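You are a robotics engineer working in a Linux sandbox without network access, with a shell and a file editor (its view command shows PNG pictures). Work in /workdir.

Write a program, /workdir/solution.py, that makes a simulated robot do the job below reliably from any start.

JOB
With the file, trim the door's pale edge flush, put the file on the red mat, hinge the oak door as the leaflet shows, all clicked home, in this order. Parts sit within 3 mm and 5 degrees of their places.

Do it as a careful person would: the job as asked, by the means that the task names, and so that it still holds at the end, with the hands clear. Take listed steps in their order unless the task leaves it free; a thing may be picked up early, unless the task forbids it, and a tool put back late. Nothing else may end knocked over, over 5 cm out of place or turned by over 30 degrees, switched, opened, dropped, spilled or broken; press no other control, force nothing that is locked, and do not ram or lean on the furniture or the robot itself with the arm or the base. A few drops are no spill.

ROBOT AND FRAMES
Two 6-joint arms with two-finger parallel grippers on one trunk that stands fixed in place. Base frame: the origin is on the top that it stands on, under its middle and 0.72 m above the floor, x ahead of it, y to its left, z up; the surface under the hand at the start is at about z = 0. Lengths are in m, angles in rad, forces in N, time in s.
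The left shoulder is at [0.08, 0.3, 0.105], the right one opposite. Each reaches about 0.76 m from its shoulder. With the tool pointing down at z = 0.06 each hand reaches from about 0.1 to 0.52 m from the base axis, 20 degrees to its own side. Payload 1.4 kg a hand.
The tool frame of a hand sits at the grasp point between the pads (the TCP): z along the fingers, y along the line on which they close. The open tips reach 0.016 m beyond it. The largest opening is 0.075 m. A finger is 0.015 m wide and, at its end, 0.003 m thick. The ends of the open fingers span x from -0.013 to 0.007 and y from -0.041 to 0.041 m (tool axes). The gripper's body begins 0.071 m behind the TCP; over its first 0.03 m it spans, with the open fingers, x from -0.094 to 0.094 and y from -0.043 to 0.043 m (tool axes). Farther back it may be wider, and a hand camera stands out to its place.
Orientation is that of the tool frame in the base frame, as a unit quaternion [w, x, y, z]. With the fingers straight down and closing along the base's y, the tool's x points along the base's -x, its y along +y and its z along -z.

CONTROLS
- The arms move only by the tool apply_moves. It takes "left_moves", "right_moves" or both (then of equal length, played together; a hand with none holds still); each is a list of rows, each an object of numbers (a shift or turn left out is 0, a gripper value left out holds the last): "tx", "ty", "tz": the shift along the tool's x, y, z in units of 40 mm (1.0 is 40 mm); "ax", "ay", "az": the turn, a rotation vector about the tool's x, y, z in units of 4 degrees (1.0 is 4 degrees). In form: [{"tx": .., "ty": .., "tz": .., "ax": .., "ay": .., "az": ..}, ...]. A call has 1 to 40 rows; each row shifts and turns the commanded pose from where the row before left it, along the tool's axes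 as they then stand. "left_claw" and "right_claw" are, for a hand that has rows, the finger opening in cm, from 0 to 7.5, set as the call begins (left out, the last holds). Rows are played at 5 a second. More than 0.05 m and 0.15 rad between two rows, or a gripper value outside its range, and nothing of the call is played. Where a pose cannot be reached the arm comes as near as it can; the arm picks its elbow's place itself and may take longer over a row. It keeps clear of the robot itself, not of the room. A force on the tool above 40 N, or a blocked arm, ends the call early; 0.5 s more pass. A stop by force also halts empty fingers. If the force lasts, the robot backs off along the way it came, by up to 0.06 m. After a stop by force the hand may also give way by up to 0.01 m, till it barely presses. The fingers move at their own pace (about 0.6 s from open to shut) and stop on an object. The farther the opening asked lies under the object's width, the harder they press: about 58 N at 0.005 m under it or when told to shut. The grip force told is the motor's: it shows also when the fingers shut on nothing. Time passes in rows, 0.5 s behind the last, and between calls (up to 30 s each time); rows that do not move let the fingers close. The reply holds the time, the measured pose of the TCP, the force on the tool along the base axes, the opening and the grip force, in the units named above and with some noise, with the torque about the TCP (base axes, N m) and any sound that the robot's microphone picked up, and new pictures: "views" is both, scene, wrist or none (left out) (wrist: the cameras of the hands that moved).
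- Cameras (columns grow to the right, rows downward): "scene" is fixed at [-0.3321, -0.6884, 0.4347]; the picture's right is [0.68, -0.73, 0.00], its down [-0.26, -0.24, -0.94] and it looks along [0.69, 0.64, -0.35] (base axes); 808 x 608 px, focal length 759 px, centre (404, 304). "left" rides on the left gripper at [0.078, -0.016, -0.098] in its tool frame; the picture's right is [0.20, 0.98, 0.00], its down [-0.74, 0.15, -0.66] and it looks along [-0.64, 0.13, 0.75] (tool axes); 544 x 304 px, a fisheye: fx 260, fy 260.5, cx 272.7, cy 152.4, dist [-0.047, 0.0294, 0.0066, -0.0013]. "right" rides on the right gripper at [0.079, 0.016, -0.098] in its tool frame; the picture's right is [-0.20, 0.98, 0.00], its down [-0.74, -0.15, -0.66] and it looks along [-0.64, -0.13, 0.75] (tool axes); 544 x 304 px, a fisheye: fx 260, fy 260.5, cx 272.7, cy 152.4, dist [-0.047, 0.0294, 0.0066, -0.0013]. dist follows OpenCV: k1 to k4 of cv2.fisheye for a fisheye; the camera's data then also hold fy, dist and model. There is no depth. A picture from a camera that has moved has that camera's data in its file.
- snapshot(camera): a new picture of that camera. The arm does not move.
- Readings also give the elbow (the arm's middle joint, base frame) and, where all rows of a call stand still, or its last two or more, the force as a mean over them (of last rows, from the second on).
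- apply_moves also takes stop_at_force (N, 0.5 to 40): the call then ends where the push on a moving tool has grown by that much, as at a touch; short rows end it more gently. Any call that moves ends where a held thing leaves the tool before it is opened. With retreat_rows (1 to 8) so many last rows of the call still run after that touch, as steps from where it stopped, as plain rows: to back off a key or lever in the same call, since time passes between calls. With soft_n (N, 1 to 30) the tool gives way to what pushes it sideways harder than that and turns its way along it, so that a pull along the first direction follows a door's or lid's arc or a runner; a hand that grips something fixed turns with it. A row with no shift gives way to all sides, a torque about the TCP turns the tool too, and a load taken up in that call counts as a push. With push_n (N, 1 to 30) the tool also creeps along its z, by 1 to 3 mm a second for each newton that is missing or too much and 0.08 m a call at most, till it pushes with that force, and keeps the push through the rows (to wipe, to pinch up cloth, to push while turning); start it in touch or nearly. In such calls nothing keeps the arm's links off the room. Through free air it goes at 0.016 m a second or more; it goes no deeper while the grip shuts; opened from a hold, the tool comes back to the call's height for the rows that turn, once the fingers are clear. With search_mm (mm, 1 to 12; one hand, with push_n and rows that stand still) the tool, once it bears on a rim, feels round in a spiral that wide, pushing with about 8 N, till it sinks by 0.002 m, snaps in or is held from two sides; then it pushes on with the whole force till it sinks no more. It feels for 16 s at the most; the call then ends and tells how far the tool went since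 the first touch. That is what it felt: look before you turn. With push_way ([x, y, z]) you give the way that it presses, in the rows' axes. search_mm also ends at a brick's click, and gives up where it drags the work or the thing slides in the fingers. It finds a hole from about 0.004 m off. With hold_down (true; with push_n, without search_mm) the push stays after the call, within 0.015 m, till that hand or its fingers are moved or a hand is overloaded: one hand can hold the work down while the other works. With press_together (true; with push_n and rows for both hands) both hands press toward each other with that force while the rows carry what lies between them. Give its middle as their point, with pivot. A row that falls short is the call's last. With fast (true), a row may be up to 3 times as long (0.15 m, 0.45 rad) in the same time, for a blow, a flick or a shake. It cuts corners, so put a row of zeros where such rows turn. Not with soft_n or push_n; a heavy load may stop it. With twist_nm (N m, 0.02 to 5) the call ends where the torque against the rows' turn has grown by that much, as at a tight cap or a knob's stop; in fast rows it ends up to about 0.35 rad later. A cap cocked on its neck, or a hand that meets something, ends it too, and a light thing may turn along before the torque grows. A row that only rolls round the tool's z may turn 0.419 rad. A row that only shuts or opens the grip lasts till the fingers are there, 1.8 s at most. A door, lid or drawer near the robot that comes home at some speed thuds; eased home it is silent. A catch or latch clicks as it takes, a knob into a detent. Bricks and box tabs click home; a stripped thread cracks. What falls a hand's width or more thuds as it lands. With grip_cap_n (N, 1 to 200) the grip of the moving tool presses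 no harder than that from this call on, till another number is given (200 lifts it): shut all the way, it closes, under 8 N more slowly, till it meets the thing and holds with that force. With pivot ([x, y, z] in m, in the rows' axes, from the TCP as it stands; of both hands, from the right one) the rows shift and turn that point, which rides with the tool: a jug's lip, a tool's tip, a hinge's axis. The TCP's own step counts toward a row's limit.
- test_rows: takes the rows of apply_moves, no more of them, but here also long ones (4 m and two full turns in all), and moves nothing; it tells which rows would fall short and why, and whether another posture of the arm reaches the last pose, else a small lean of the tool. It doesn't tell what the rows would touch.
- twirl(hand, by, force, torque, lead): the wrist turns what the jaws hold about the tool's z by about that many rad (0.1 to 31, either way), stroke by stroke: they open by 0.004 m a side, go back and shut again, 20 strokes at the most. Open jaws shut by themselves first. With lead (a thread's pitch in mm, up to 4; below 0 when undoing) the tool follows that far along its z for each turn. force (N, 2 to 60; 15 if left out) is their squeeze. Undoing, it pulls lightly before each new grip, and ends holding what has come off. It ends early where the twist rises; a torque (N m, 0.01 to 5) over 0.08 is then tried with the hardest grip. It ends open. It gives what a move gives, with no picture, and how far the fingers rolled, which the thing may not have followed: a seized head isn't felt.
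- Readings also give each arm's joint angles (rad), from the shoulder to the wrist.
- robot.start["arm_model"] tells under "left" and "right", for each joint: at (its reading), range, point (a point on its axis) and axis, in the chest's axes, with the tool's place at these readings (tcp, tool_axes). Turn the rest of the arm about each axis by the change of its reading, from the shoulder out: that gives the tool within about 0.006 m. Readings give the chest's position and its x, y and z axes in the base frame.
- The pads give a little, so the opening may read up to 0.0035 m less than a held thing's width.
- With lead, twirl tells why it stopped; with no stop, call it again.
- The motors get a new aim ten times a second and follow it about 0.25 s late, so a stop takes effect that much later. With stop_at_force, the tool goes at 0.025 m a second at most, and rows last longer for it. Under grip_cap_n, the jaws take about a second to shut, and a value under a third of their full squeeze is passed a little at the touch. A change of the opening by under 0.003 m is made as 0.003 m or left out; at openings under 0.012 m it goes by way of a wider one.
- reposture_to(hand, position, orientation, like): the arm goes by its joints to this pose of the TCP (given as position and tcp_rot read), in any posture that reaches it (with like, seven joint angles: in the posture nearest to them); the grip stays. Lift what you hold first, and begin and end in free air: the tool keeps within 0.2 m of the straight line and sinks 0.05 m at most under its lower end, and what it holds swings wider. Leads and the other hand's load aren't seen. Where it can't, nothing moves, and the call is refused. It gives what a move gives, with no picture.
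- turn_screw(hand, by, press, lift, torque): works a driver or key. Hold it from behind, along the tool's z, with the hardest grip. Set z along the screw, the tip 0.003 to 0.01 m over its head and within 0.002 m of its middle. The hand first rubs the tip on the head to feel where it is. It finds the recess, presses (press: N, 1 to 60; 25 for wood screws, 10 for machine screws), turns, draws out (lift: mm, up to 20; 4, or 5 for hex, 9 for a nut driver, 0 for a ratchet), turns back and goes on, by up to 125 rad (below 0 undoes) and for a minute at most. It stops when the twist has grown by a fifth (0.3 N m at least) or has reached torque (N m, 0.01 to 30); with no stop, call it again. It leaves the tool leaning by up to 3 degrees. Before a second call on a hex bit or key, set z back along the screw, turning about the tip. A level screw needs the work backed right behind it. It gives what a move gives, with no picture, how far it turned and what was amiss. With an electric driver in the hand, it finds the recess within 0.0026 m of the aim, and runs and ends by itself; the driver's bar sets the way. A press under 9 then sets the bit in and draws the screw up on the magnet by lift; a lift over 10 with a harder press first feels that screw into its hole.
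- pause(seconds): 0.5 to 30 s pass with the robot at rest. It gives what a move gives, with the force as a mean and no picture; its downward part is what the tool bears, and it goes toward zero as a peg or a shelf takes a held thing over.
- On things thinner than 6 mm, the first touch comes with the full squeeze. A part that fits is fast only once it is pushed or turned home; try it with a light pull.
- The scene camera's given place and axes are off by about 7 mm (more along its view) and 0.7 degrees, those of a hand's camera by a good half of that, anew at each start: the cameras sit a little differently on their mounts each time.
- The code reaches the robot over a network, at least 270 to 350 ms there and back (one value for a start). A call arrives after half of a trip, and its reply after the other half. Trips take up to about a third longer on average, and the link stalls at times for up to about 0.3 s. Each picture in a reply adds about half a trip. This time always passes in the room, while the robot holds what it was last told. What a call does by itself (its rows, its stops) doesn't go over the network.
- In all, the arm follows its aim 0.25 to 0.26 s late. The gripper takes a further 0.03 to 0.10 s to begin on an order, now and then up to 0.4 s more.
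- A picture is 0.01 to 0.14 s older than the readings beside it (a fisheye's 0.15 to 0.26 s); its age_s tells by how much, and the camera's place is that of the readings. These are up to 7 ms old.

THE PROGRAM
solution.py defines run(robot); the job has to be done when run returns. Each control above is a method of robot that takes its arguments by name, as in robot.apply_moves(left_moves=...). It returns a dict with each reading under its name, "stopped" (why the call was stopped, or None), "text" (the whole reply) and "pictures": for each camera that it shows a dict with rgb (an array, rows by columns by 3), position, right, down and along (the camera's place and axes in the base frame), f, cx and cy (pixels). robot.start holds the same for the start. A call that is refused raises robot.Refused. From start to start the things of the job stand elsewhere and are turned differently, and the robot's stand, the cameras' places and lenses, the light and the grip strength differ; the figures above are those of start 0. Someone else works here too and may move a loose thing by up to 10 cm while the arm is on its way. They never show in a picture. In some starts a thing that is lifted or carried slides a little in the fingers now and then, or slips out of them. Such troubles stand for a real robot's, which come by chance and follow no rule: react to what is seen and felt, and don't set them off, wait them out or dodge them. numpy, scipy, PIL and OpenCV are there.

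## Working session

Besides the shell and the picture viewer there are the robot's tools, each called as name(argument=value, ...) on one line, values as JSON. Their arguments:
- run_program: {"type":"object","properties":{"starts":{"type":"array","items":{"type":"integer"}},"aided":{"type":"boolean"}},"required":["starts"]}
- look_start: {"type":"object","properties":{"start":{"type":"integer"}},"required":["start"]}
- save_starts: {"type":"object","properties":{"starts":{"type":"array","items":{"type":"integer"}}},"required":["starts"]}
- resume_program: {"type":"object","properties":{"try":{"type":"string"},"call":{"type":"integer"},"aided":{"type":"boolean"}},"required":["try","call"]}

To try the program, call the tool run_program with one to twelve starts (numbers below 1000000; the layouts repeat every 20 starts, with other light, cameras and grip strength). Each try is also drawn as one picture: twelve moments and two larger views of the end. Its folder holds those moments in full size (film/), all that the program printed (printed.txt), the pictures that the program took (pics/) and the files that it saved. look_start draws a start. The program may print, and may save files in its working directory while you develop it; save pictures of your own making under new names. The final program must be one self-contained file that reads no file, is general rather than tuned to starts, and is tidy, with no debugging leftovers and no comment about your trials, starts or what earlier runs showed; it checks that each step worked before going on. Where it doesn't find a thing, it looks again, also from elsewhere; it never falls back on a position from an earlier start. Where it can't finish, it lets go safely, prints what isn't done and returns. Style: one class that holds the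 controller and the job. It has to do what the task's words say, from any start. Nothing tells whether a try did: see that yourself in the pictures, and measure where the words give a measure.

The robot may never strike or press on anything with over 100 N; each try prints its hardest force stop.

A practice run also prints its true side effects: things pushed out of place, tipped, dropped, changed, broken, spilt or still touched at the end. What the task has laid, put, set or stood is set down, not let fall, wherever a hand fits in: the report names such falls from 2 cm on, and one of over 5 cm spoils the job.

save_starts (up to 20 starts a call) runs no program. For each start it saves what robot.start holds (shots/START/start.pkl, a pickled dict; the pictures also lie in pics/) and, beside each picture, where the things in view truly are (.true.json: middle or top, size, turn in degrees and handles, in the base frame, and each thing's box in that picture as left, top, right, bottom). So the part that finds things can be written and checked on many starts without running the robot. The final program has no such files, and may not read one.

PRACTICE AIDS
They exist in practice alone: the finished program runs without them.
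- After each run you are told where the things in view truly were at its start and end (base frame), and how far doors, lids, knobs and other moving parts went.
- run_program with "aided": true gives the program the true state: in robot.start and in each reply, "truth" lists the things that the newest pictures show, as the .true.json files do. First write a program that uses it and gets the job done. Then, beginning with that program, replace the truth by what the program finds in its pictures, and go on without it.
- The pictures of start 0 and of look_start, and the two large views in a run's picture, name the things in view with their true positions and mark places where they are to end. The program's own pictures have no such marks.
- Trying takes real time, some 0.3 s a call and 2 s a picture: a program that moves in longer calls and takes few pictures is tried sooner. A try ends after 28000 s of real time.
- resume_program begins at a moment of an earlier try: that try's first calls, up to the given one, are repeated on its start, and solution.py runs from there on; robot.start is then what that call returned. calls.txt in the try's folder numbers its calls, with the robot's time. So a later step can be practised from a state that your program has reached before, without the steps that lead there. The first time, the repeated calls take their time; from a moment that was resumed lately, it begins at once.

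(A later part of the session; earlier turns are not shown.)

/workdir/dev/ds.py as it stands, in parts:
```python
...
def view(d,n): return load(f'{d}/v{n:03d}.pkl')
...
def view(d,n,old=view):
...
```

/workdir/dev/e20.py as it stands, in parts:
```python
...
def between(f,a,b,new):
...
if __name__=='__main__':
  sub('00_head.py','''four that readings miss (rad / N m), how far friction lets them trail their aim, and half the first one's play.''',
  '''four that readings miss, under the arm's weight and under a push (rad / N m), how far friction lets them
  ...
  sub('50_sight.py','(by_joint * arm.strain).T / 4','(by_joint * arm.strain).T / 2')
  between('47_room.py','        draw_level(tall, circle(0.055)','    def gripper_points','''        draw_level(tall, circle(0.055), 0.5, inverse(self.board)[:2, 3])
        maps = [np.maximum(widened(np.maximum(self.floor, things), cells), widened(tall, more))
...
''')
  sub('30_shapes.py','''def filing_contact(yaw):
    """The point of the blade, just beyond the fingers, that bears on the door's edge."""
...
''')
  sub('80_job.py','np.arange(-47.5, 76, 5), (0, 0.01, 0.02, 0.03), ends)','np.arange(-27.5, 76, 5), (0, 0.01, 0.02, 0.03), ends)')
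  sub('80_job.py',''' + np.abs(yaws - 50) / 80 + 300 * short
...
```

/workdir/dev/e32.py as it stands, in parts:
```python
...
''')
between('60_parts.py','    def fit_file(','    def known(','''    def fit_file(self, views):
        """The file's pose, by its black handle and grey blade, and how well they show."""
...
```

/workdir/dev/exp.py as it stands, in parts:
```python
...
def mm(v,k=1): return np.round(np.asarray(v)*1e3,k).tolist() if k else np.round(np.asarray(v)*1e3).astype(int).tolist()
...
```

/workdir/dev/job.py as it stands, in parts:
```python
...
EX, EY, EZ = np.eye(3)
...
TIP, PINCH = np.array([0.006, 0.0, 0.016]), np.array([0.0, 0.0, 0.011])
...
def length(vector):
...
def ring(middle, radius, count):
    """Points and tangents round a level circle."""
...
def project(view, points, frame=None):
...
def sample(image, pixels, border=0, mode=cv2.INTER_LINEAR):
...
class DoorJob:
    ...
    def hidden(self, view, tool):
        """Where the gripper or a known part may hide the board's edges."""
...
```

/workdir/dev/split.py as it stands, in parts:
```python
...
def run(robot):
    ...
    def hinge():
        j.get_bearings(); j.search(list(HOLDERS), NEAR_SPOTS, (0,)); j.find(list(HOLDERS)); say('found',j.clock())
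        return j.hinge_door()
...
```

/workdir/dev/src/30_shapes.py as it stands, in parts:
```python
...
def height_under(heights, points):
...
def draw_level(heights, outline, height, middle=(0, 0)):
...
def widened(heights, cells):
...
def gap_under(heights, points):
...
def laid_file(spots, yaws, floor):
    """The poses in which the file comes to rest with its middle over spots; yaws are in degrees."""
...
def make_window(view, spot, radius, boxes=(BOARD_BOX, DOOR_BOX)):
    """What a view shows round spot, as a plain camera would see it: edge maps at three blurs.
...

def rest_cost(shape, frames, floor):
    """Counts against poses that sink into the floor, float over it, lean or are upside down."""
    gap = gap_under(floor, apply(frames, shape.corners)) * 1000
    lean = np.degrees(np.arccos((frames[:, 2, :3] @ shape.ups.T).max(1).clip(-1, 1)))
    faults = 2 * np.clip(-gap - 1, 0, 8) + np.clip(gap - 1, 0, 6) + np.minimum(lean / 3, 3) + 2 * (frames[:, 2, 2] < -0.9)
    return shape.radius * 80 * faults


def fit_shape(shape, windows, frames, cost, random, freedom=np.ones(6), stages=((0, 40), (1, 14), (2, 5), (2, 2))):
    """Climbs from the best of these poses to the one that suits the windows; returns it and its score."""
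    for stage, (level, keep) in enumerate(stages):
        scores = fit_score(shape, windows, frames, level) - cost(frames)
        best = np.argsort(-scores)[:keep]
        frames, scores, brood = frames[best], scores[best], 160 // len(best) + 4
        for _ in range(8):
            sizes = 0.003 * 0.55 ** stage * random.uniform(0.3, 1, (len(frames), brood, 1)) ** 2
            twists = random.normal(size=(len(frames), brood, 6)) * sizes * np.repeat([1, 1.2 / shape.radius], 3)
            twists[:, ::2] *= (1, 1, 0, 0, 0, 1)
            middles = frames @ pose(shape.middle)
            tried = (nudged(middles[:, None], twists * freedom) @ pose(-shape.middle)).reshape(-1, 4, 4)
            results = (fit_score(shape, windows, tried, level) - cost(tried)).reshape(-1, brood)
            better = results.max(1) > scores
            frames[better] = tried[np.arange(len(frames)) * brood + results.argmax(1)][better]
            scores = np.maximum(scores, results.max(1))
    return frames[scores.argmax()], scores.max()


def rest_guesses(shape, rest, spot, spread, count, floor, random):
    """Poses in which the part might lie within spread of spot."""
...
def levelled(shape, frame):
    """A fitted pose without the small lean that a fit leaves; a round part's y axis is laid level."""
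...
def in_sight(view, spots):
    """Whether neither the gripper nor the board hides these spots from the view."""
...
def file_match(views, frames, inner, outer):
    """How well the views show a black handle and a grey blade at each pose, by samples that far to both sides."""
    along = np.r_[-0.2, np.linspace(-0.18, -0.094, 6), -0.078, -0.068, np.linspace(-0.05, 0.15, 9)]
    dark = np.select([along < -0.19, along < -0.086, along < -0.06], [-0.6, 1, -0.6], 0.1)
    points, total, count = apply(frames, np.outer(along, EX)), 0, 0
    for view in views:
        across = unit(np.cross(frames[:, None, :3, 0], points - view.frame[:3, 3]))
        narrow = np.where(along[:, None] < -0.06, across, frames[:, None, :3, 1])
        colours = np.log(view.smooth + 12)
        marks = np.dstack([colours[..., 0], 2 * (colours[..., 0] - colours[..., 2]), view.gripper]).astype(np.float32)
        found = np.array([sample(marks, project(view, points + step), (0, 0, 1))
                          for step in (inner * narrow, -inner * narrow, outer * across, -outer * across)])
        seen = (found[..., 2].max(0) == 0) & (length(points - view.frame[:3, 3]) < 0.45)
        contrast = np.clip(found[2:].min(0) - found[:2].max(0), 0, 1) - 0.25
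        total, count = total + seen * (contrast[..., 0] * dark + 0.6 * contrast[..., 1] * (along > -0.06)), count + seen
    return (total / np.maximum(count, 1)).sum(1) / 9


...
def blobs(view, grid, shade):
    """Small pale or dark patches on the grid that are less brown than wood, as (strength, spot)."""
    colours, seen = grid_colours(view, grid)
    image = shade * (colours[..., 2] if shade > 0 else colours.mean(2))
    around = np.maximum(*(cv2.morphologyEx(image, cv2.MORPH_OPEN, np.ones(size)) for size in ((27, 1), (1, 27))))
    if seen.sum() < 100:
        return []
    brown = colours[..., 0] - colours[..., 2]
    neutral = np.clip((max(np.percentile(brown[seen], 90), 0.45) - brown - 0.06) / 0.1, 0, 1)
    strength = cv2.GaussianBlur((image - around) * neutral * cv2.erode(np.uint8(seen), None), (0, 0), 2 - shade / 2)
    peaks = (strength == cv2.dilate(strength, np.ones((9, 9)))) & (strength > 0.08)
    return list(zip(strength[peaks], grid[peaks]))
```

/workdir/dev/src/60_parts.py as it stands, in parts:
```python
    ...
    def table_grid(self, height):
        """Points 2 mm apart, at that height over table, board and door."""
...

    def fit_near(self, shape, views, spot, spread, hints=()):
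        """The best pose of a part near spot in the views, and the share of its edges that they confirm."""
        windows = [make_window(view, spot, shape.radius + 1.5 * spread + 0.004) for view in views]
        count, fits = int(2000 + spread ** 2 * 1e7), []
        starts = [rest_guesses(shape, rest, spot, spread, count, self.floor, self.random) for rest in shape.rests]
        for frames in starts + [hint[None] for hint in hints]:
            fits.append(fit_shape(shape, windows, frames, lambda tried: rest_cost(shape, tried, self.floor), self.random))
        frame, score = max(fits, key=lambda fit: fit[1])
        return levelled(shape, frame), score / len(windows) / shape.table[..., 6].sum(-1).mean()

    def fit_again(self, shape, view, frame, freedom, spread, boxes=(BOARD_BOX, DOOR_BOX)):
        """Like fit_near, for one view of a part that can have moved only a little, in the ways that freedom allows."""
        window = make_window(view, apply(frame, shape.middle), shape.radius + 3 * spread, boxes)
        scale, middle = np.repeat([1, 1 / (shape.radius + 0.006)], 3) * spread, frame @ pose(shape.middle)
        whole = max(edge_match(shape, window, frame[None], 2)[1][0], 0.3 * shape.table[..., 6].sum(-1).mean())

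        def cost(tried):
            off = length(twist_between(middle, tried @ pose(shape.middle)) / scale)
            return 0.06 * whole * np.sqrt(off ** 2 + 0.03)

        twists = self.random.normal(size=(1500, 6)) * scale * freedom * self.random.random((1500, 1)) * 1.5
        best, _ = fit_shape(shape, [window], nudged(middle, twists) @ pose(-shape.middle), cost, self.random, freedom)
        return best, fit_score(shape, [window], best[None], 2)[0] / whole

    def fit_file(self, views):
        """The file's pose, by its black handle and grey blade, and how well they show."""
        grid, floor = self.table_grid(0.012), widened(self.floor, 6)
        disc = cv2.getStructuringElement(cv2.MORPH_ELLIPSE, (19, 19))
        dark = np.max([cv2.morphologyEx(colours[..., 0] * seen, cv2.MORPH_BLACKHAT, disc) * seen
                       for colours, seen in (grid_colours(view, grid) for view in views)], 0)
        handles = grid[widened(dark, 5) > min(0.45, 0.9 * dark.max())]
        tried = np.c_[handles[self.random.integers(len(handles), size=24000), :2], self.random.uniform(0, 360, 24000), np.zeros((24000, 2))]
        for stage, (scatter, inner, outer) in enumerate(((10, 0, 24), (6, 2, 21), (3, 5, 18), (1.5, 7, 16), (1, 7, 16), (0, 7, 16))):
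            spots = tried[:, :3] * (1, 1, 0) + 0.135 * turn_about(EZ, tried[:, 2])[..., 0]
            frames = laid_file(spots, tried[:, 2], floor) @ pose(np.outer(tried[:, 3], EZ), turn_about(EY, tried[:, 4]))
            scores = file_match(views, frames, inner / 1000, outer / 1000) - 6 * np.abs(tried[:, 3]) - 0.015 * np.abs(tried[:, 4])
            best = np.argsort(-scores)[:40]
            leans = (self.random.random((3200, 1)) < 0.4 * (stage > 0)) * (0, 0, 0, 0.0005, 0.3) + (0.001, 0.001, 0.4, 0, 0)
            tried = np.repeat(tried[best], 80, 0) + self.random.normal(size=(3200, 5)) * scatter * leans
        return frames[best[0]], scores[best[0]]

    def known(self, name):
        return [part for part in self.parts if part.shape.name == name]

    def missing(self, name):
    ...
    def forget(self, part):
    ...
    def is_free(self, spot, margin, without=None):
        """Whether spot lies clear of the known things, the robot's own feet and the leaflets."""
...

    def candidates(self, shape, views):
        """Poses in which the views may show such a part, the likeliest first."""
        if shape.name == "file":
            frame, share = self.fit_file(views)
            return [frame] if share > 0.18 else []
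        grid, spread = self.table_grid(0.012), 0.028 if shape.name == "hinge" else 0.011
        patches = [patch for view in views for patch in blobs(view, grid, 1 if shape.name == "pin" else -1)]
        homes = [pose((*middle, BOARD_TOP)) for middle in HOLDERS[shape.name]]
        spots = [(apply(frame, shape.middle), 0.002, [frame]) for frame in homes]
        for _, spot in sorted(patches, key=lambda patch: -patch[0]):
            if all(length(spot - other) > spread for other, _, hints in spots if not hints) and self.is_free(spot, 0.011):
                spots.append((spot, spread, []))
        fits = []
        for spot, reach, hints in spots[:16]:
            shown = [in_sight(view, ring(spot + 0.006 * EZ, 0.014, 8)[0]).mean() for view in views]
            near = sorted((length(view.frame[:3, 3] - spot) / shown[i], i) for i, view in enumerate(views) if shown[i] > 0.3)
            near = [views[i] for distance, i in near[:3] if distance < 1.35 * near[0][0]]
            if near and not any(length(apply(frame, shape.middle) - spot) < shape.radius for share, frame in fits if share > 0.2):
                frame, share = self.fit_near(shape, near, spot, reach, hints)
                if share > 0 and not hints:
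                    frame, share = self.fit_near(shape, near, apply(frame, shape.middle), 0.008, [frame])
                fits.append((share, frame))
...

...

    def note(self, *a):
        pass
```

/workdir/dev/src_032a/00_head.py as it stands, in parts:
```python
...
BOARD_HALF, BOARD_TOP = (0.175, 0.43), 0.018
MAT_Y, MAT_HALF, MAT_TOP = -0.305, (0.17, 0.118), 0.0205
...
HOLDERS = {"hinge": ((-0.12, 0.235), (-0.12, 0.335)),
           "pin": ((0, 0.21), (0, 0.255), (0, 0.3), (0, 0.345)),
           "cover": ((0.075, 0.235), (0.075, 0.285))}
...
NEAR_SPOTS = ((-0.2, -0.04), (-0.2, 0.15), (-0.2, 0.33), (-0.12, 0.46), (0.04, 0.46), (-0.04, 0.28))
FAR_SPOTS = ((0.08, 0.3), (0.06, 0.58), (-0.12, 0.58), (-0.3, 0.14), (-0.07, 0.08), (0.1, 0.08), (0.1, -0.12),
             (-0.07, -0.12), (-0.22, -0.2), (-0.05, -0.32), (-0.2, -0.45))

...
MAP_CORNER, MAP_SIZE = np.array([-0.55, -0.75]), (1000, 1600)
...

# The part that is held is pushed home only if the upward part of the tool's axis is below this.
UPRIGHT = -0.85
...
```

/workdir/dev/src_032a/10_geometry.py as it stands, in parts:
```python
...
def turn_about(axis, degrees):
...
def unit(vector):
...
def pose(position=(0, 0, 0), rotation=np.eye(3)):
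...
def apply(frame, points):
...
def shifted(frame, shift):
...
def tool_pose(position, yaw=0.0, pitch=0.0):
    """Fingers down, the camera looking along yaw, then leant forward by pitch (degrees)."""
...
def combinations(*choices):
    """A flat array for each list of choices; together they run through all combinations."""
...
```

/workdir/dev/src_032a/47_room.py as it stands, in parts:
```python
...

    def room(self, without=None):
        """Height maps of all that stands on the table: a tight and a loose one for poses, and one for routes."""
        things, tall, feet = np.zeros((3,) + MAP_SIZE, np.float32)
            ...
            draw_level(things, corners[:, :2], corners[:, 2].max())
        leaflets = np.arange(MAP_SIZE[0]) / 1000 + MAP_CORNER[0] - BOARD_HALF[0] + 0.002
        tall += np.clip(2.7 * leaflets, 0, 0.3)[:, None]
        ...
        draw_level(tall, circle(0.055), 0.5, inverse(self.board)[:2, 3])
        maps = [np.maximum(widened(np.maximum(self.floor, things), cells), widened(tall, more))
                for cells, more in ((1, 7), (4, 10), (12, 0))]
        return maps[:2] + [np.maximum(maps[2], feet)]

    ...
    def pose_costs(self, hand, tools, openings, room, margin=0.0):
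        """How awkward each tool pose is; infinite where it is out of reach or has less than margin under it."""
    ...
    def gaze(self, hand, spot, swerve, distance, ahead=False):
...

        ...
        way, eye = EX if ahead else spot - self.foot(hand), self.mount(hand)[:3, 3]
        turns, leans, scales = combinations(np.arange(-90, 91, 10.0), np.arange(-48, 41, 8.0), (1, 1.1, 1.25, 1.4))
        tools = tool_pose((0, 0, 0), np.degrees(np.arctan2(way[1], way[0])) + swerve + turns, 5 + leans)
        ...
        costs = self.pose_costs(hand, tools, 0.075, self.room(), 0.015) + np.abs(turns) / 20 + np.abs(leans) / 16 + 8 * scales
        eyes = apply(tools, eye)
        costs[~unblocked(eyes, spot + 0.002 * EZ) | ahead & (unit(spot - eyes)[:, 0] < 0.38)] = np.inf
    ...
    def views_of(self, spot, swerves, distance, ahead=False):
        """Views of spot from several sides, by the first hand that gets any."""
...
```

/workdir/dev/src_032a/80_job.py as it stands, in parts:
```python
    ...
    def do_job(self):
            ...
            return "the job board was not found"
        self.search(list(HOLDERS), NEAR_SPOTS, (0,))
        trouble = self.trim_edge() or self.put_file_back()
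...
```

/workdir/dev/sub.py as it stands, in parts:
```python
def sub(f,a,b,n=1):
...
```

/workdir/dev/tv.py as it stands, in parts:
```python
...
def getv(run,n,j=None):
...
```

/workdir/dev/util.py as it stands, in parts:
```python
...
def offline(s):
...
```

View /workdir/pics/a.png

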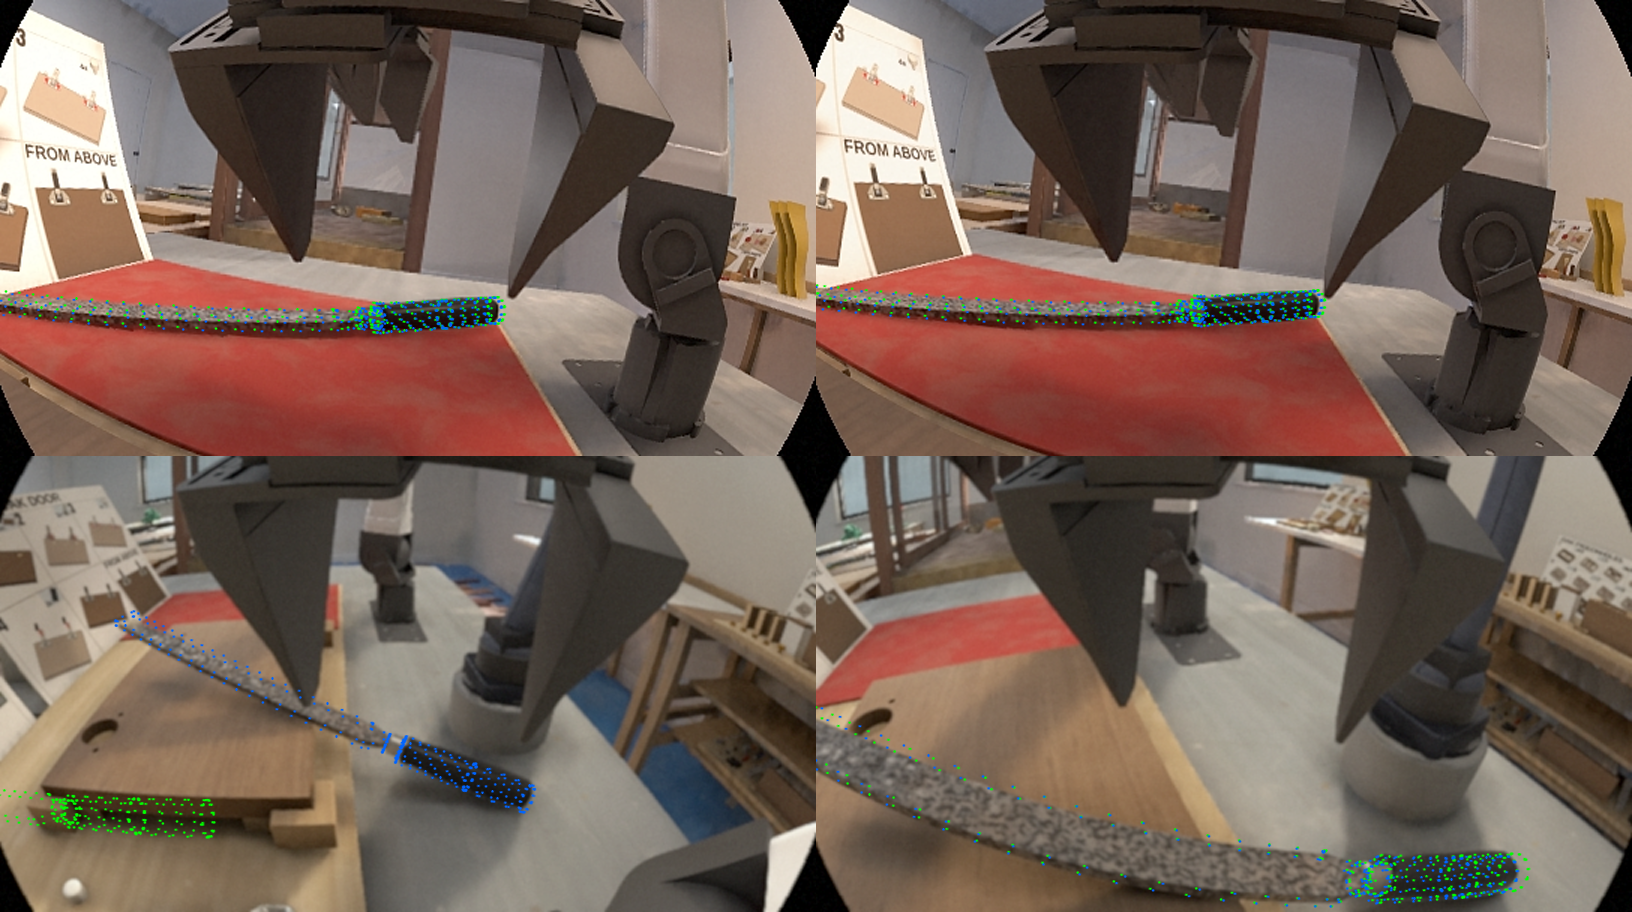

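```bash
cd /workdir/dev; cat > e33.py <<'E'
from e20 import *
sub('30_shapes.py','''    return (total / np.maximum(count, 1)).sum(1) / 9
''','''    return np.where(count > 0, total / np.maximum(count, 1), -0.12).sum(1) / 9
''')
between('60_parts.py','        tried = np.c_[handles[','    def known(','''        places = handles[self.random.integers(len(handles), size=24000), :2]
        tried = np.c_[places, self.random.uniform(0, 360, 24000), 0 * places]
        for stage, scatter in enumerate((10, 6, 3, 1.5, 1, 0)):
            spots = tried[:, :3] * (1, 1, 0) + 0.135 * turn_about(EZ, tried[:, 2])[..., 0]
            frames = laid_file(spots, tried[:, 2], floor) @ pose(np.outer(tried[:, 3], EZ), turn_about(EY, tried[:, 4]))
            shares = file_match(views, frames, 0.002 * (stage > 0), 0.023) - np.abs(tried[:, 3:]) @ (12, 0.015)
            best = np.argsort(-shares - (file_match(views, frames, 0.006, 0.017) if stage > 1 else 0))[:40]
            leans = (self.random.random((3200, 1)) < 0.4 * (stage > 0)) * (0, 0, 0, 0.0005, 0.3) + (0.001, 0.001, 0.4, 0, 0)
            tried = np.repeat(tried[best], 80, 0) + self.random.normal(size=(3200, 5)) * scatter * leans
        return frames[best[0]], shares[best[0]]

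''')
between('47_room.py','        turns, leans, scales = combinations','        eyes = apply(tools, eye)','''        turns, leans, choice = combinations(np.arange(-90, 91, 10.0), np.arange(-48, 41, 8.0), np.arange(6))
        scales, lows = np.array([(1, 1.12, 1.3, 1, 0.85, 0.7), (0, 0, 0, 1, 1, 1)])[:, choice.astype(int)]
        tools = tool_pose((0, 0, 0), np.degrees(np.arctan2(way[1], way[0])) + swerve + turns, 5 + leans + 12 * lows)
        aims = eye + unit(TIP + np.outer(0.012 + 0.023 * lows, EX) - eye) * distance * scales[:, None]
        tools = shifted(tools, spot - apply(tools, aims[:, None])[:, 0])
        costs = self.pose_costs(hand, tools, 0.075, self.room(), 0.015) + np.abs(turns) / 20 + np.abs(leans) / 16
        costs += 8 * np.clip(scales - 1, 0, None) + 2 * np.clip(1 - scales, 0, None) + 0.6 * lows
''')
E
python e33.py; sh build.sh; OMP_NUM_THREADS=1 python t95.py; grep -n "def combinations" -A3 src/10_geometry.py
```

```text
[0, -305, 29] t2 h30 [ 0.   -0.3   0.03]
031_start163 (33,) [0, -308, 29] t2 h27 0.76 [0, -3, 1] (1, 30.0) 0.9s
031_start163 (34, 35, 36, 37, 38, 39) [39, 230, 25] t2 h5 0.13 [39, 535, -3] (1, 30.0) 3.1s
031_start160 (36, 37) [-1, -311, 26] t1 h28 0.74 [-1, -6, -2] (1, 30.0) 1.3s
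031_start160 (46, 47) [8, -301, 28] t2 h27 0.76 [5, 3, 0] (1, 30.0) 1.2s
031_start160 (77, 78, 79) [-133, 59, 57] t14 h-20 0.38 [1, 0, 0] (16, -22.0) 1.8s
031_start160 (80,) [-132, 60, 57] t14 h-25 0.51 [2, 1, 0] (16, -22.0) 0.7s
031_start160 (83, 84) [3, -10, 56] t3 h-35 0.26 [137, -69, -1] (16, -22.0) 1.2s
031_start160 (133, 134) [3, -10, 56] t3 h-35 0.27 [137, -69, -1] (16, -22.0) 1.2s
031_start160 (130, 131) [-132, 58, 56] t14 h-25 0.57 [2, -1, -1] (16, -22.0) 1.1s
031_start161 (32, 33) [5, -308, 28] t3 h26 0.69 [5, -3, 0] (1, 30.0) 1.1s
031_start162 (32, 33) [-4, -308, 29] t1 h29 0.88 [-4, -3, 1] (1, 30.0) 1.2s
031_start164 (32, 33) [-3, -307, 27] t2 h29 0.93 [-3, -2, -1] (1, 30.0) 1.1s
031_start167 (33, 34) [-3, -305, 28] t3 h27 0.91 [-3, 0, 0] (1, 30.0) 1.0s
031_start169 (34, 35) [-2, -303, 28] t4 h26 0.92 [-2, 2, 0] (1, 30.0) 1.0s
031_start170 (31, 32) [1, -302, 27] t1 h30 0.87 [1, 3, -1] (1, 30.0) 1.0s
031_start171 (32, 33) [-2, -301, 29] t3 h28 0.94 [-2, 4, 1] (1, 30.0) 1.0s
031_start174 (36, 37) [-1, -301, 29] t2 h30 0.96 [-1, 4, 1] (1, 30.0) 1.0s
031_start176 (32, 33) [1, -302, 28] t2 h30 0.91 [1, 3, 0] (1, 30.0) 1.1s
031_start177 (44, 45) [-1, -302, 29] t2 h29 0.91 [-1, 3, 1] (1, 30.0) 1.2s
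85:def combinations(*choices):
86-    """A flat array for each list of choices; together they run through all combinations."""
87-    return [grid.ravel() for grid in np.meshgrid(*choices, indexing="ij")]
88-
```

```bash
cd /workdir/dev; sed -i 's/@ (12, 0.015)/@ (30, 0.05)/' src/60_parts.py; sh build.sh; OMP_NUM_THREADS=1 python t95.py; cat fitv.py | head -40; ls /workdir/runs | sed 's/_start.*//' | uniq -c | tail -8
```

```text
[0, -305, 29] t2 h30 [ 0.   -0.3   0.03]
031_start163 (33,) [-3, -308, 29] t2 h28 0.77 [-3, -3, 1] (1, 30.0) 0.9s
031_start163 (34, 35, 36, 37, 38, 39) [39, 230, 26] t2 h5 0.14 [39, 535, -2] (1, 30.0) 3.2s
031_start160 (36, 37) [4, -301, 29] t2 h27 0.75 [4, 4, 1] (1, 30.0) 1.2s
031_start160 (46, 47) [19, -293, 28] t2 h26 0.78 [16, 11, 0] (1, 30.0) 1.1s
031_start160 (77, 78, 79) [-133, 59, 57] t14 h-20 0.38 [1, 0, 0] (16, -22.0) 1.7s
031_start160 (80,) [-131, 64, 60] t15 h-24 0.52 [3, 5, 3] (16, -22.0) 0.7s
031_start160 (83, 84) [3, -10, 56] t3 h-35 0.26 [137, -69, -1] (16, -22.0) 1.3s
031_start160 (133, 134) [2, -10, 56] t3 h-35 0.27 [136, -69, -1] (16, -22.0) 1.3s
031_start160 (130, 131) [-132, 58, 57] t14 h-25 0.58 [2, -1, 0] (16, -22.0) 1.2s
031_start161 (32, 33) [-3, -309, 29] t2 h30 0.71 [-3, -4, 1] (1, 30.0) 1.3s
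031_start162 (32, 33) [-5, -308, 29] t2 h29 0.88 [-5, -3, 1] (1, 30.0) 1.2s
031_start164 (32, 33) [-4, -306, 29] t2 h29 0.89 [-4, -1, 1] (1, 30.0) 1.3s
031_start167 (33, 34) [-6, -305, 29] t2 h30 0.91 [-6, 0, 1] (1, 30.0) 1.2s
031_start169 (34, 35) [-3, -304, 29] t2 h29 0.89 [-3, 1, 1] (1, 30.0) 1.4s
031_start170 (31, 32) [2, -304, 29] t2 h29 0.91 [2, 1, 1] (1, 30.0) 1.2s
031_start171 (32, 33) [-2, -301, 29] t2 h30 0.95 [-2, 4, 1] (1, 30.0) 1.2s
031_start174 (36, 37) [-1, -302, 29] t2 h30 0.95 [-1, 3, 1] (1, 30.0) 0.9s
031_start176 (32, 33) [-1, -303, 29] t2 h29 0.91 [-1, 2, 1] (1, 30.0) 0.8s
031_start177 (44, 45) [-1, -302, 29] t2 h29 0.91 [-1, 3, 1] (1, 30.0) 0.8s
from ds import *
import time
SH=make_shapes(); FLOOR=make_floor(); RND=np.random.default_rng(0)
def kind(t): return t['name'].split()[-1]
def draw_fit(v,shape,F,half,zoom,P=None,edges=True):
    P=apply(F,shape.middle) if P is None else P
    w=make_window(v,P,1); w=make_window(v,P,(half-6+.5)*length(P-v.frame[:3,3])/300)
    im=cv2.resize((255*np.clip(w.colours/255,0,1)**.8).astype(np.uint8),None,fx=zoom,fy=zoom,interpolation=cv2.INTER_CUBIC)
    L=w.back@F; way=unit(-apply(L,shape.middle)@L[:3,:3]); rows=shape.table[round(np.degrees(np.arccos(way[2]))/10),round(np.degrees(np.arctan2(way[1],way[0]))/10)%36]
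    p=apply(L,rows[:,:3]); uv=(p[:,:2]/p[:,2:]*300+w.half+.5)*zoom-.5
    if edges:
      for u,r in zip(uv,rows): cv2.circle(im,tuple(np.round(u*8).astype(int).tolist()),7,(0,255,0) if r[7] else (255,0,255),-1,cv2.LINE_AA,3)
    return im[::-1,::-1].copy()
def tilt(F): return np.degrees(np.arccos(np.clip(F[2,2],-1,1)))
if __name__=='__main__':
    import sys
    k=sys.argv[1]; half,zoom,cols=map(int,sys.argv[2:5]); shape=SH[k]; ims=[]
    for d in RUNS:
        sv,close,rv,seen=dataset(d)
        for t,ns in close:
            if kind(t)!=k or not ns: continue
            V=[view(d,n) for n in ns]; P=np.array(t['centre'])-V[0].origin; t0=time.time()
            spot=P+RND.normal(size=3)*.002
            W=[make_window(v,spot,shape.radius+.012) for v in V]
            F,sc=fit_shape(shape,W,rest_guesses(shape,spot,.006,3000,FLOOR,RND),lambda f:rest_cost(shape,f,FLOOR),RND)
            m=np.array([edge_match(shape,w,F[None],2) for w in W])[...,0]
            print(d[-3:],ns,((apply(F,shape.middle)-P)*1e3).round(1),'tilt %.0f/%.0f'%(tilt(F),t['tilt']),'yaw %.0f/%.0f'%(heading(F),t['yaw']),'sc %.0f'%sc,(m[:,0]/(m[:,1]+1e-6)).round(2),'%.1fs'%(time.time()-t0))
            for v,n in list(zip(V,ns))[-2:]:
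                im=draw_fit(v,shape,F,half,zoom); cv2.putText(im,f"{d[-3:]}:{n}",(2,12),0,.4,(0,255,0)); ims.append(im)
    save('a.png',grid(ims,cols))
      1 024
      1 025
      2 026
      2 027
      4 028
     12 029
     12 030
     12 031
```

```bash
cd /workdir/dev; cat > e34.py <<'E'
from e20 import *
between('30_shapes.py','def rest_cost(','def fit_shape(','''def rest_cost(shape, frames, floor, ground):
    """Counts against poses that sink into the floor, float or hang over the ground, lean or are upside down."""
    corners, give = apply(frames, shape.corners), 0.06 * shape.radius
    gaps = -gap_under(floor, corners) - give, gap_under(ground, corners) - give, gap_under(ground, frames[:, None, :3, 3]) - 0.018
    lean = np.degrees(np.arccos((frames[:, 2, :3] @ shape.ups.T).max(1).clip(-1, 1)))
    faults = (2000, 1000, 2000) @ np.clip(gaps, 0, 0.008) + np.minimum(lean / 3, 3) + 2 * (frames[:, 2, 2] < -0.9)
    return shape.radius * 80 * faults


''')
between('47_room.py','    def room(','        leaflets =','''    def ground(self, without=None):
        """The heights of the floor and of the known things that lie on it."""
        things = np.zeros_like(self.floor)
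        solids = [apply(part.pose, solid.corners) for part in self.parts for solid in part.shape.solids
                  if part is not without and part.in_hand is None]
        for corners in sorted(solids, key=lambda corners: corners[:, 2].max()):
            draw_level(things, corners[:, :2], corners[:, 2].max())
        return np.maximum(self.floor, things)

    def room(self, without=None):
        """Height maps of all that stands on the table: a tight and a loose one for poses, and one for routes."""
        ground, (tall, feet) = self.ground(without), np.zeros((2,) + MAP_SIZE, np.float32)
''')
sub('47_room.py','''        maps = [np.maximum(widened(np.maximum(self.floor, things), cells), widened(tall, more))
                for cells, more in ((1, 7), (4, 10), (12, 0))]''','''        maps = [np.maximum(widened(ground, cells), widened(tall, more)) for cells, more in ((1, 7), (4, 10), (12, 0))]''')
between('60_parts.py','    def fit_near(','    def fit_again(','''    def fit_near(self, shape, views, ground, spot, spread, hints=()):
        """The best pose of a part near spot in the views, and the share of its edges that they confirm."""
        windows = [make_window(view, spot, shape.radius + 1.5 * spread + 0.004) for view in views]
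        count, fits = int(2000 + spread ** 2 * 1e7), []
        starts = [rest_guesses(shape, rest, spot, spread, count, self.floor, self.random) for rest in shape.rests]
        for frames in starts + [hint[None] for hint in hints]:
            fits.append(fit_shape(shape, windows, frames, lambda tried: rest_cost(shape, tried, self.floor, ground), self.random))
        frame, score = max(fits, key=lambda fit: fit[1])
        at_home = frame[2, 2] > 0.97 and length(HOLDERS[shape.name] - frame[:2, 3]).min() < 0.0025
        return levelled(shape, frame), score / len(windows) / shape.table[..., 6].sum(-1).mean() + 0.04 * at_home

''')
between('60_parts.py','    def candidates(','    def note(','''    def candidates(self, shape, views, lost_at):
        """Poses in which the views may show such a thing, the likeliest first."""
        if shape.name == "file":
            frame, share = self.fit_file(views)
            return [frame] if share > 0.18 else []
        grid, spread = self.table_grid(0.012), 0.028 if shape.name == "hinge" else 0.011
        patches = [patch for view in views for patch in blobs(view, grid, 1 if shape.name == "pin" else -1)]
        homes = [pose((*middle, BOARD_TOP)) for middle in HOLDERS[shape.name]]
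        spots = [(apply(frame, shape.middle), 0.002, [frame]) for frame in homes]
        for spot in lost_at + [spot for _, spot in sorted(patches, key=lambda patch: -patch[0])]:
            if all(length(spot - other) > spread for other, _, hints in spots if not hints) and self.is_free(spot, 0.007):
                spots.append((spot, spread, []))
        fits, ground = [], widened(self.ground(), 2)
        for spot, reach, hints in spots[:18]:
            shown = [in_sight(view, ring(spot + 0.006 * EZ, 0.014, 8)[0]).mean() for view in views]
            near = sorted((length(view.frame[:3, 3] - spot) / shown[i], i) for i, view in enumerate(views) if shown[i] > 0.3)
            near = [views[i] for distance, i in near[:3] if distance < 1.35 * near[0][0]]
            if near and not any(length(apply(frame, shape.middle) - spot) < shape.radius for share, frame in fits if share > 0.2):
                frame, share = self.fit_near(shape, near, ground, spot, reach, hints)
                if share > -0.02 and not hints:
                    frame, share = self.fit_near(shape, near, ground, apply(frame, shape.middle), 0.008, [frame])
                fits.append((share + 0.02 * (len(near) - 1), frame))
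        return [frame for share, frame in sorted(fits, key=lambda fit: -fit[0])[:8] if share > 0.08]

    def examine(self, part):
        """Settles a loose thing's pose by close views from two sides; tells whether it is there."""
        shape, spot = part.shape, apply(part.pose, part.shape.middle)
        if shape.name == "file":
            views = self.views_of(apply(part.pose, -0.09 * EX), (-25, 25), 0.27)
            frame, share = self.fit_file(views) if views else (None, 0)
        else:
            views, ground = self.views_of(spot, (-45, 45), 0.18), widened(self.ground(part), 2)
            frame, share = self.fit_near(shape, views, ground, spot, 0.008, [part.pose]) if views else (None, 0)
        self.note("examine", part, frame, share)
        if share < SURE[shape.name]:
            return part.in_hole
        moved = apply(frame, shape.middle) - spot
        part.in_hole &= length(moved[:2]) < 0.004 and frame[2, 2] > 0.985
        part.trusted &= length(moved) < 0.004
        part.pose, part.sharp = frame, shape.name == "file" or part.in_hole or self.is_free(spot + moved, 0.005, part)
        return part.sharp

    def search(self, names, spots, swerves, tried):
        """Looks at spots, and adds those of the missing things that show there; no place is tried more than twice."""
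        if not any(map(self.missing, names)):
            return
        spots = [np.r_[spot[:2], height_under(self.floor, np.array(spot)) + 0.01] for spot in spots]
        views = [view for spot in spots for view in self.views_of(spot, swerves, 0.25)]
        for name in filter(self.missing, names if views else ()):
            shape, before = self.shapes[name], len(tried)
            for frame in self.candidates(shape, views, spots if len(swerves) > 1 else []):
                spot = apply(frame, shape.middle)
                times = sum(1 + (i >= before) for i, other in enumerate(tried) if length(spot - other) < 0.008)
                if self.missing(name) and self.is_free(spot, 0.006) and times < 2:
                    part = Record(shape=shape, pose=frame, sharp=False, trusted=False, in_hole=False, seated=False, in_hand=None)
                    self.parts.append(part)
                    tried.append(spot)
                    if not self.examine(part):
                        self.forget(part)

    def find(self, names, spot=None):
        """Looks for what is missing: round spot, where such things are kept, and then all over."""
        tried = []
        if spot is not None:
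            self.search(names, [spot], (-50, 0, 50), tried)
        self.search(names, [(-0.05, MAT_Y)] if names == ["file"] else NEAR_SPOTS, (0,), tried)
        for swerve in (35, -35):
            self.search(names, FAR_SPOTS, (-swerve / 2,), tried)
            self.search(names, NEAR_SPOTS[::-1], (swerve,), tried)

    def find_again(self, part, spot):
        self.forget(part)
        self.find([part.shape.name], spot)

''')
sub('00_head.py','''# The part that is held is pushed''','''# The share of a thing's outline that close views must confirm before it counts as found.
SURE = {"file": 0.32, "hinge": 0.09, "pin": 0.13, "cover": 0.19}

# The part that is held is pushed''')
sub('00_head.py','(-0.07, 0.08), (0.1, 0.08), (0.1, -0.12),\n             (-0.07, -0.12)','(-0.07, 0.08), (0.075, 0.12), (0.075, -0.06),\n             (-0.07, -0.12)')
sub('80_job.py','self.search(list(HOLDERS), NEAR_SPOTS, (0,))','self.search(list(HOLDERS), NEAR_SPOTS, (0,), [])')
sub('30_shapes.py','''    strength = cv2.GaussianBlur((image - around) * neutral * cv2.erode(np.uint8(seen), None), (0, 0), 2 - shade / 2)
    peaks = (strength == cv2.dilate(strength, np.ones((9, 9)))) & (strength > 0.08)
''','''    strength = cv2.GaussianBlur((image - around) * neutral * cv2.erode(np.uint8(seen), None), (0, 0), 2 - shade / 2)
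    known = sample(cv2.erode(view.blocked, np.ones((7, 7), np.uint8)), project(view, grid), 1, cv2.INTER_NEAREST)
    peaks = (strength == cv2.dilate(strength, np.ones((9, 9)))) & (strength > 0.08) & (known == 0)
''')
E
python e34.py; sed -i 's/NEAR_SPOTS, (0,));/NEAR_SPOTS, (0,), []);/' split.py; sh build.sh
cat > t97.py <<'E'
"""offline candidates on the first search of old runs, and on lost cases"""
from tv import *
import sys
def mk(run,ns):
    j=offline(int(run[-3:])%20); V=[getv(run,n) for n in ns]; j.board=pose(V[0].origin)
    j.parts=[Record(shape=j.shapes[n],pose=F,in_hand=None,seated=s) for n,F,s in V[-1].parts]
    for v in V: v.blocked=cv2.dilate(j.hidden(v,v.tool),np.ones((9,9),np.uint8))
    return j,V
def show(j,V,name,lost=[]):
    S=j.shapes[name]; T=[np.array(t['centre'])-V[0].origin for v in V for t in v.truth if t['name'].endswith(name) and 'goal' not in t['name']]
    T=np.unique(np.round(T,3),axis=0); t=time.time(); C=j.candidates(S,V,lost); t=time.time()-t
    print('  ',name,len(T),'%.0fs'%t,[(mm(apply(F,S.middle),0) if e>.008 else round(e*1e3)) for F in C for e in [length(T-apply(F,S.middle)).min()]])
if __name__=='__main__':
    j,V=mk('031_start162',(84,85,86)); show(j,V,'hinge',[np.array([.045,-.085,.06])])
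    for r in sys.argv[1:]:
        run='031_start'+r; n=min(int(l.split()[1][1:]) for l in open(f'/workdir/runs/{run}/trace.txt') if 'examine' in l)
        j,V=mk(run,range(n-7,n-1)); print(run)
        for name in HOLDERS: show(j,V,name)
E
OMP_NUM_THREADS=1 python t97.py 160 163 170 > /tmp/o1 2>&1 & OMP_NUM_THREADS=1 python t97.py 174 176 177; wait; cat /tmp/o1
```

```text
   hinge 2 7s [2, 2]
031_start174
   hinge 2 9s [1, 1, [31, -263, 33], [-20, -279, 39], [3, 66, 77]]
   pin 4 13s [1, 1, 1, 1, [3, -311, 27], [-112, 338, 16], [-82, 237, 28], [-83, 237, 28]]
   cover 2 9s [1, 1, 1, 0, [-11, -290, 26], [21, -269, 27], [18, 84, 56], [19, -130, 55]]
031_start176
   hinge 2 9s [1, 1]
   pin 4 11s [1, 1, 0, 1, 2, 2, [-69, 237, 35], [-126, 221, 18]]
   cover 2 10s [3, 3, 1, [-87, 228, 26], [-86, 323, 28], [-183, 402, 19], [26, 83, 49], [-72, 320, 30]]
031_start177
   hinge 2 9s [1, 1, [25, -267, 32], [14, -270, 34], [12, -103, 70]]
   pin 4 12s [1, 2, 1, 1, 1, 1, 2, [-129, 210, 24]]
   cover 2 11s [[-145, 171, 36], 1, 1, 3, [9, -276, 27], [29, -82, 48], [16, -131, 55], [-15, -293, 25]]
   hinge 2 7s [2, 2]
031_start160
   hinge 2 9s [1, 2, [55, -175, 42], [63, -181, 42], [170, 304, 32], [32, -75, 66]]
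   pin 4 11s [2, 2, 2, 3, 2, 2, [43, -156, 47], [-115, 210, 25]]
   cover 2 9s [1, 1, 1, 1, 2, [0, -151, 58], [17, -69, 55], [-82, 321, 28]]
031_start163
   hinge 2 10s [1, 1, [159, -26, 33], [-144, 182, 62], [6, -141, 76], [-177, -165, 37]]
   pin 4 13s [1, 1, 2, 1, 1, 2, [-123, 321, 17], 5]
   cover 2 12s [1, 2, 2, [64, 277, 25], [21, -82, 55], [-168, -143, 34], [-113, 314, 28], [-113, 332, 25]]
031_start170
   hinge 2 11s [1, 2, 2, 3, 3, 5, [-184, 172, 56]]
   pin 4 11s [5, 2, 2, 2, 2, [-165, 134, 48], [-39, 429, 29], [-67, 431, 29]]
   cover 2 9s [3, 3, [-122, 235, 18], [-52, 451, 6], [-43, 396, 32], [177, 5, 36], [-54, 406, 25], [-158, -113, 27]]
```

```bash
cd /workdir/dev; cat > t98.py <<'E'
from t97 import *
import re
rows=[]
for f in sorted(glob.glob('/workdir/runs/0*/trace.txt')):
    run=f.split('/')[3]
    if int(run[:3])<29: continue
    for l in open(f):
        m=re.search(r'v(\d+) examine (\w+) (\[.*?\]) t(\d+).*share (\S+) err \[(.*?)\] t(\d+)',l)
        if m and m[2]!='file':
            e=np.linalg.norm(eval('['+m[6]+']')); sh=float(m[5])
            if (e>5 and sh>.095) or (e<=5 and sh<.24): rows.append((run,int(m[1]),m[2],np.array(eval(m[3]))/1e3,sh,e))
seen=set(); out=[]
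for run,n,name,P,sh,e in rows:
    key=(run,name,tuple(np.round(P/.03).astype(int)))
    if key in seen: continue
    seen.add(key); out.append((run,n,name,P,sh,e))
for run,n,name,P,sh,e in out[int(sys.argv[1])::2]:
    j,V=mk(run,(n-1,n)); j.parts=[p for p in j.parts if not(p.shape.name==name and length(p.pose[:3,3]-P)<.02)]; S=j.shapes[name]
    F,s2=j.fit_near(S,V,widened(j.ground(),2),P+(.025*EX if name=='hinge' else 0),.008)
    T=[np.array(t['centre'])-V[0].origin for v in V for t in v.truth if t['name'].endswith(name) and 'goal' not in t['name']]
    print(name,'TRUE ' if e<=5 else 'false',run,n,ps(F),'%.2f -> %.2f'%(sh,s2),'err',T and round(1e3*length(T-apply(F,S.middle)).min()),'free',j.is_free(apply(F,S.middle),.005))
E
OMP_NUM_THREADS=1 python t98.py 0 > /tmp/o1 2>&1 & OMP_NUM_THREADS=1 python t98.py 1 >/tmp/o2; wait; cat /tmp/o1 /tmp/o2 | sort | cut -c1-120
```

```text
cover TRUE  029_start134 101 [88, -83, 25] t180 h134 0.13 -> 0.13 err 5 free True
cover false 029_start120 139 [-95, -352, 31] t90 h29 0.16 -> 0.21 err 315 free True
cover false 029_start120 179 [-87, 440, 18] t41 h-1 0.13 -> 0.10 err 223 free True
cover false 029_start120 198 [-137, -380, 31] t108 h-150 0.15 -> 0.16 err 362 free True
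cover false 029_start120 200 [-92, -357, 31] t90 h-154 0.20 -> 0.20 err 318 free True
cover false 029_start120 206 [-151, -107, 51] t90 h-90 0.17 -> 0.13 err 222 free True
cover false 029_start120 208 [-156, 135, 53] t41 h-90 0.15 -> 0.14 err 278 free True
cover false 029_start120 238 [-129, -377, 27] t0 h-151 0.17 -> 0.17 err 354 free True
cover false 029_start134 125 [-182, 226, 10] t90 h90 0.15 -> 0.16 err 264 free True
cover false 029_start134 133 [-159, 29, 43] t102 h90 0.16 -> 0.04 err 268 free True
cover false 029_start134 137 [-158, 101, 44] t10 h-90 0.16 -> 0.04 err 298 free True
cover false 029_start134 149 [-107, 159, 27] t90 h-0 0.17 -> 0.16 err 222 free True
cover false 029_start134 153 [-183, 263, 10] t90 h90 0.15 -> 0.16 err 258 free True
cover false 029_start134 170 [-92, -359, 30] t90 h-153 0.18 -> 0.17 err 326 free True
cover false 029_start134 172 [-134, -383, 28] t90 h-150 0.11 -> 0.11 err 369 free True
cover false 029_start134 178 [-160, 100, 51] t41 h90 0.18 -> 0.05 err 300 free True
cover false 029_start134 194 [-158, -62, 42] t90 h90 0.19 -> 0.10 err 243 free True
cover false 029_start134 196 [-172, -144, 35] t108 h88 0.13 -> 0.09 err 262 free True
cover false 029_start134 198 [-161, -42, 51] t41 h90 0.16 -> 0.03 err 249 free True
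cover false 029_start134 220 [39, -135, 56] t180 h-90 0.11 -> 0.11 err 75 free True
cover false 029_start134 224 [-158, -105, 42] t90 h90 0.16 -> 0.07 err 243 free True
cover false 029_start134 226 [-158, 102, 44] t105 h90 0.13 -> 0.04 err 297 free True
cover false 029_start134 228 [0, -80, 55] t180 h91 0.11 -> 0.12 err 89 free True
cover false 029_start134 281 [-127, -379, 28] t90 h-150 0.13 -> 0.14 err 354 free True
cover false 029_start134 287 [-17, -293, 30] t180 h-149 0.10 -> 0.10 err 227 free True
cover false 029_start134 291 [-160, 96, 50] t41 h89 0.17 -> 0.03 err 292 free True
cover false 029_start134 305 [-160, -83, 50] t41 h-91 0.14 -> 0.03 err 229 free True
cover false 029_start134 355 [-150, 9, 52] t90 h-90 0.16 -> 0.08 err 240 free True
cover false 029_start134 36 [-156, -106, 46] t41 h-90 0.12 -> 0.04 err 365 free True
cover false 029_start134 38 [-200, 255, 4] t41 h86 0.21 -> 0.21 err 8 free True
cover false 029_start139 102 [-158, -39, 42] t90 h90 0.20 -> 0.09 err 233 free True
cover false 029_start139 107 [-158, 99, 42] t90 h91 0.23 -> 0.11 err 292 free True
cover false 029_start139 143 [-158, 107, 43] t100 h90 0.21 -> 0.10 err 297 free True
cover false 029_start139 146 [-150, 108, 52] t90 h-90 0.15 -> 0.10 err 292 free True
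cover false 029_start139 155 [-186, 186, 17] t41 h91 0.13 -> 0.13 err 375 free True
cover false 029_start139 167 [-158, -105, 42] t90 h90 0.19 -> 0.07 err 227 free True
cover false 029_start139 169 [-158, -24, 42] t90 h90 0.19 -> 0.10 err 234 free True
cover false 029_start139 186 [-158, -76, 42] t0 h-90 0.20 -> 0.10 err 228 free True
cover false 029_start139 203 [-134, -382, 28] t90 h-150 0.15 -> 0.15 err 361 free True
cover false 029_start139 205 [-92, -357, 31] t106 h-156 0.16 -> 0.17 err 318 free True
cover false 029_start139 213 [-158, -105, 41] t90 h89 0.19 -> 0.10 err 227 free True
cover false 029_start139 74 [60, -82, 26] t0 h-92 0.14 -> 0.04 err 54 free True
cover false 029_start139 97 [-172, -141, 35] t108 h88 0.13 -> 0.13 err 252 free True
cover false 029_start139 99 [-161, -49, 51] t48 h89 0.20 -> 0.08 err 233 free True
cover false 031_start174 30 [-148, 169, 32] t90 h-0 0.14 -> 0.13 err 100 free True
cover false 031_start177 32 [-159, -105, 43] t103 h90 0.18 -> 0.06 err 416 free True
cover false 031_start177 34 [-148, 168, 31] t90 h-1 0.13 -> 0.13 err 148 free True
cover false 031_start177 38 [-151, -36, 52] t90 h-89 0.17 -> 0.05 err 349 free True
hinge TRUE  029_start132 18 [78, 457, 18] t0 h-160 0.22 -> -0.03 err 65 free True
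pin TRUE  029_start126 20 [1, 254, 17] t0 h90 0.23 -> 0.27 err 1 free True
pin TRUE  029_start128 26 [0, 210, 17] t0 h-130 0.23 -> 0.28 err 1 free True
pin TRUE  029_start134 69 [-124, 285, 28] t180 h158 0.21 -> 0.20 err 0 free True
pin TRUE  031_start163 18 [0, 254, 18] t0 h32 0.14 -> 0.19 err 1 free True
pin TRUE  031_start163 22 [1, 300, 18] t0 h-99 0.14 -> 0.19 err 1 free True
pin TRUE  031_start163 24 [1, 210, 17] t0 h127 0.14 -> 0.17 err 1 free True
pin TRUE  031_start171 95 [16, -110, 58] t10 h32 0.20 -> 0.25 err 1 free True
pin TRUE  031_start174 137 [16, 62, 59] t12 h-27 0.15 -> 0.17 err 0 free True
pin TRUE  031_start174 20 [39, 442, 6] t90 h-76 0.22 -> 0.23 err 1 free True
pin TRUE  031_start177 147 [14, 112, 58] t0 h-68 0.12 -> 0.12 err 2 free True
pin false 029_start120 61 [-67, -349, 26] t69 h-132 0.14 -> 0.11 err 563 free True
pin false 031_start161 94 [11, 108, 60] t147 h35 0.10 -> 0.08 err 49 free True
pin false 031_start167 21 [-163, 134, 47] t90 h-85 0.11 -> 0.11 err 182 free True
pin false 031_start170 166 [-163, 142, 48] t90 h-81 0.11 -> 0.10 err 142 free True
pin false 031_start171 64 [-166, 138, 49] t90 h-88 0.10 -> 0.09 err 176 free True
pin false 031_start177 154 [12, 111, 62] t0 h-54 0.11 -> 0.11 err 5 free True
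pin false 031_start177 78 [-139, 319, 27] t90 h89 0.13 -> 0.14 err 141 free True
pin false 031_start177 88 [-165, 137, 49] t90 h91 0.10 -> 0.11 err 101 free True
```

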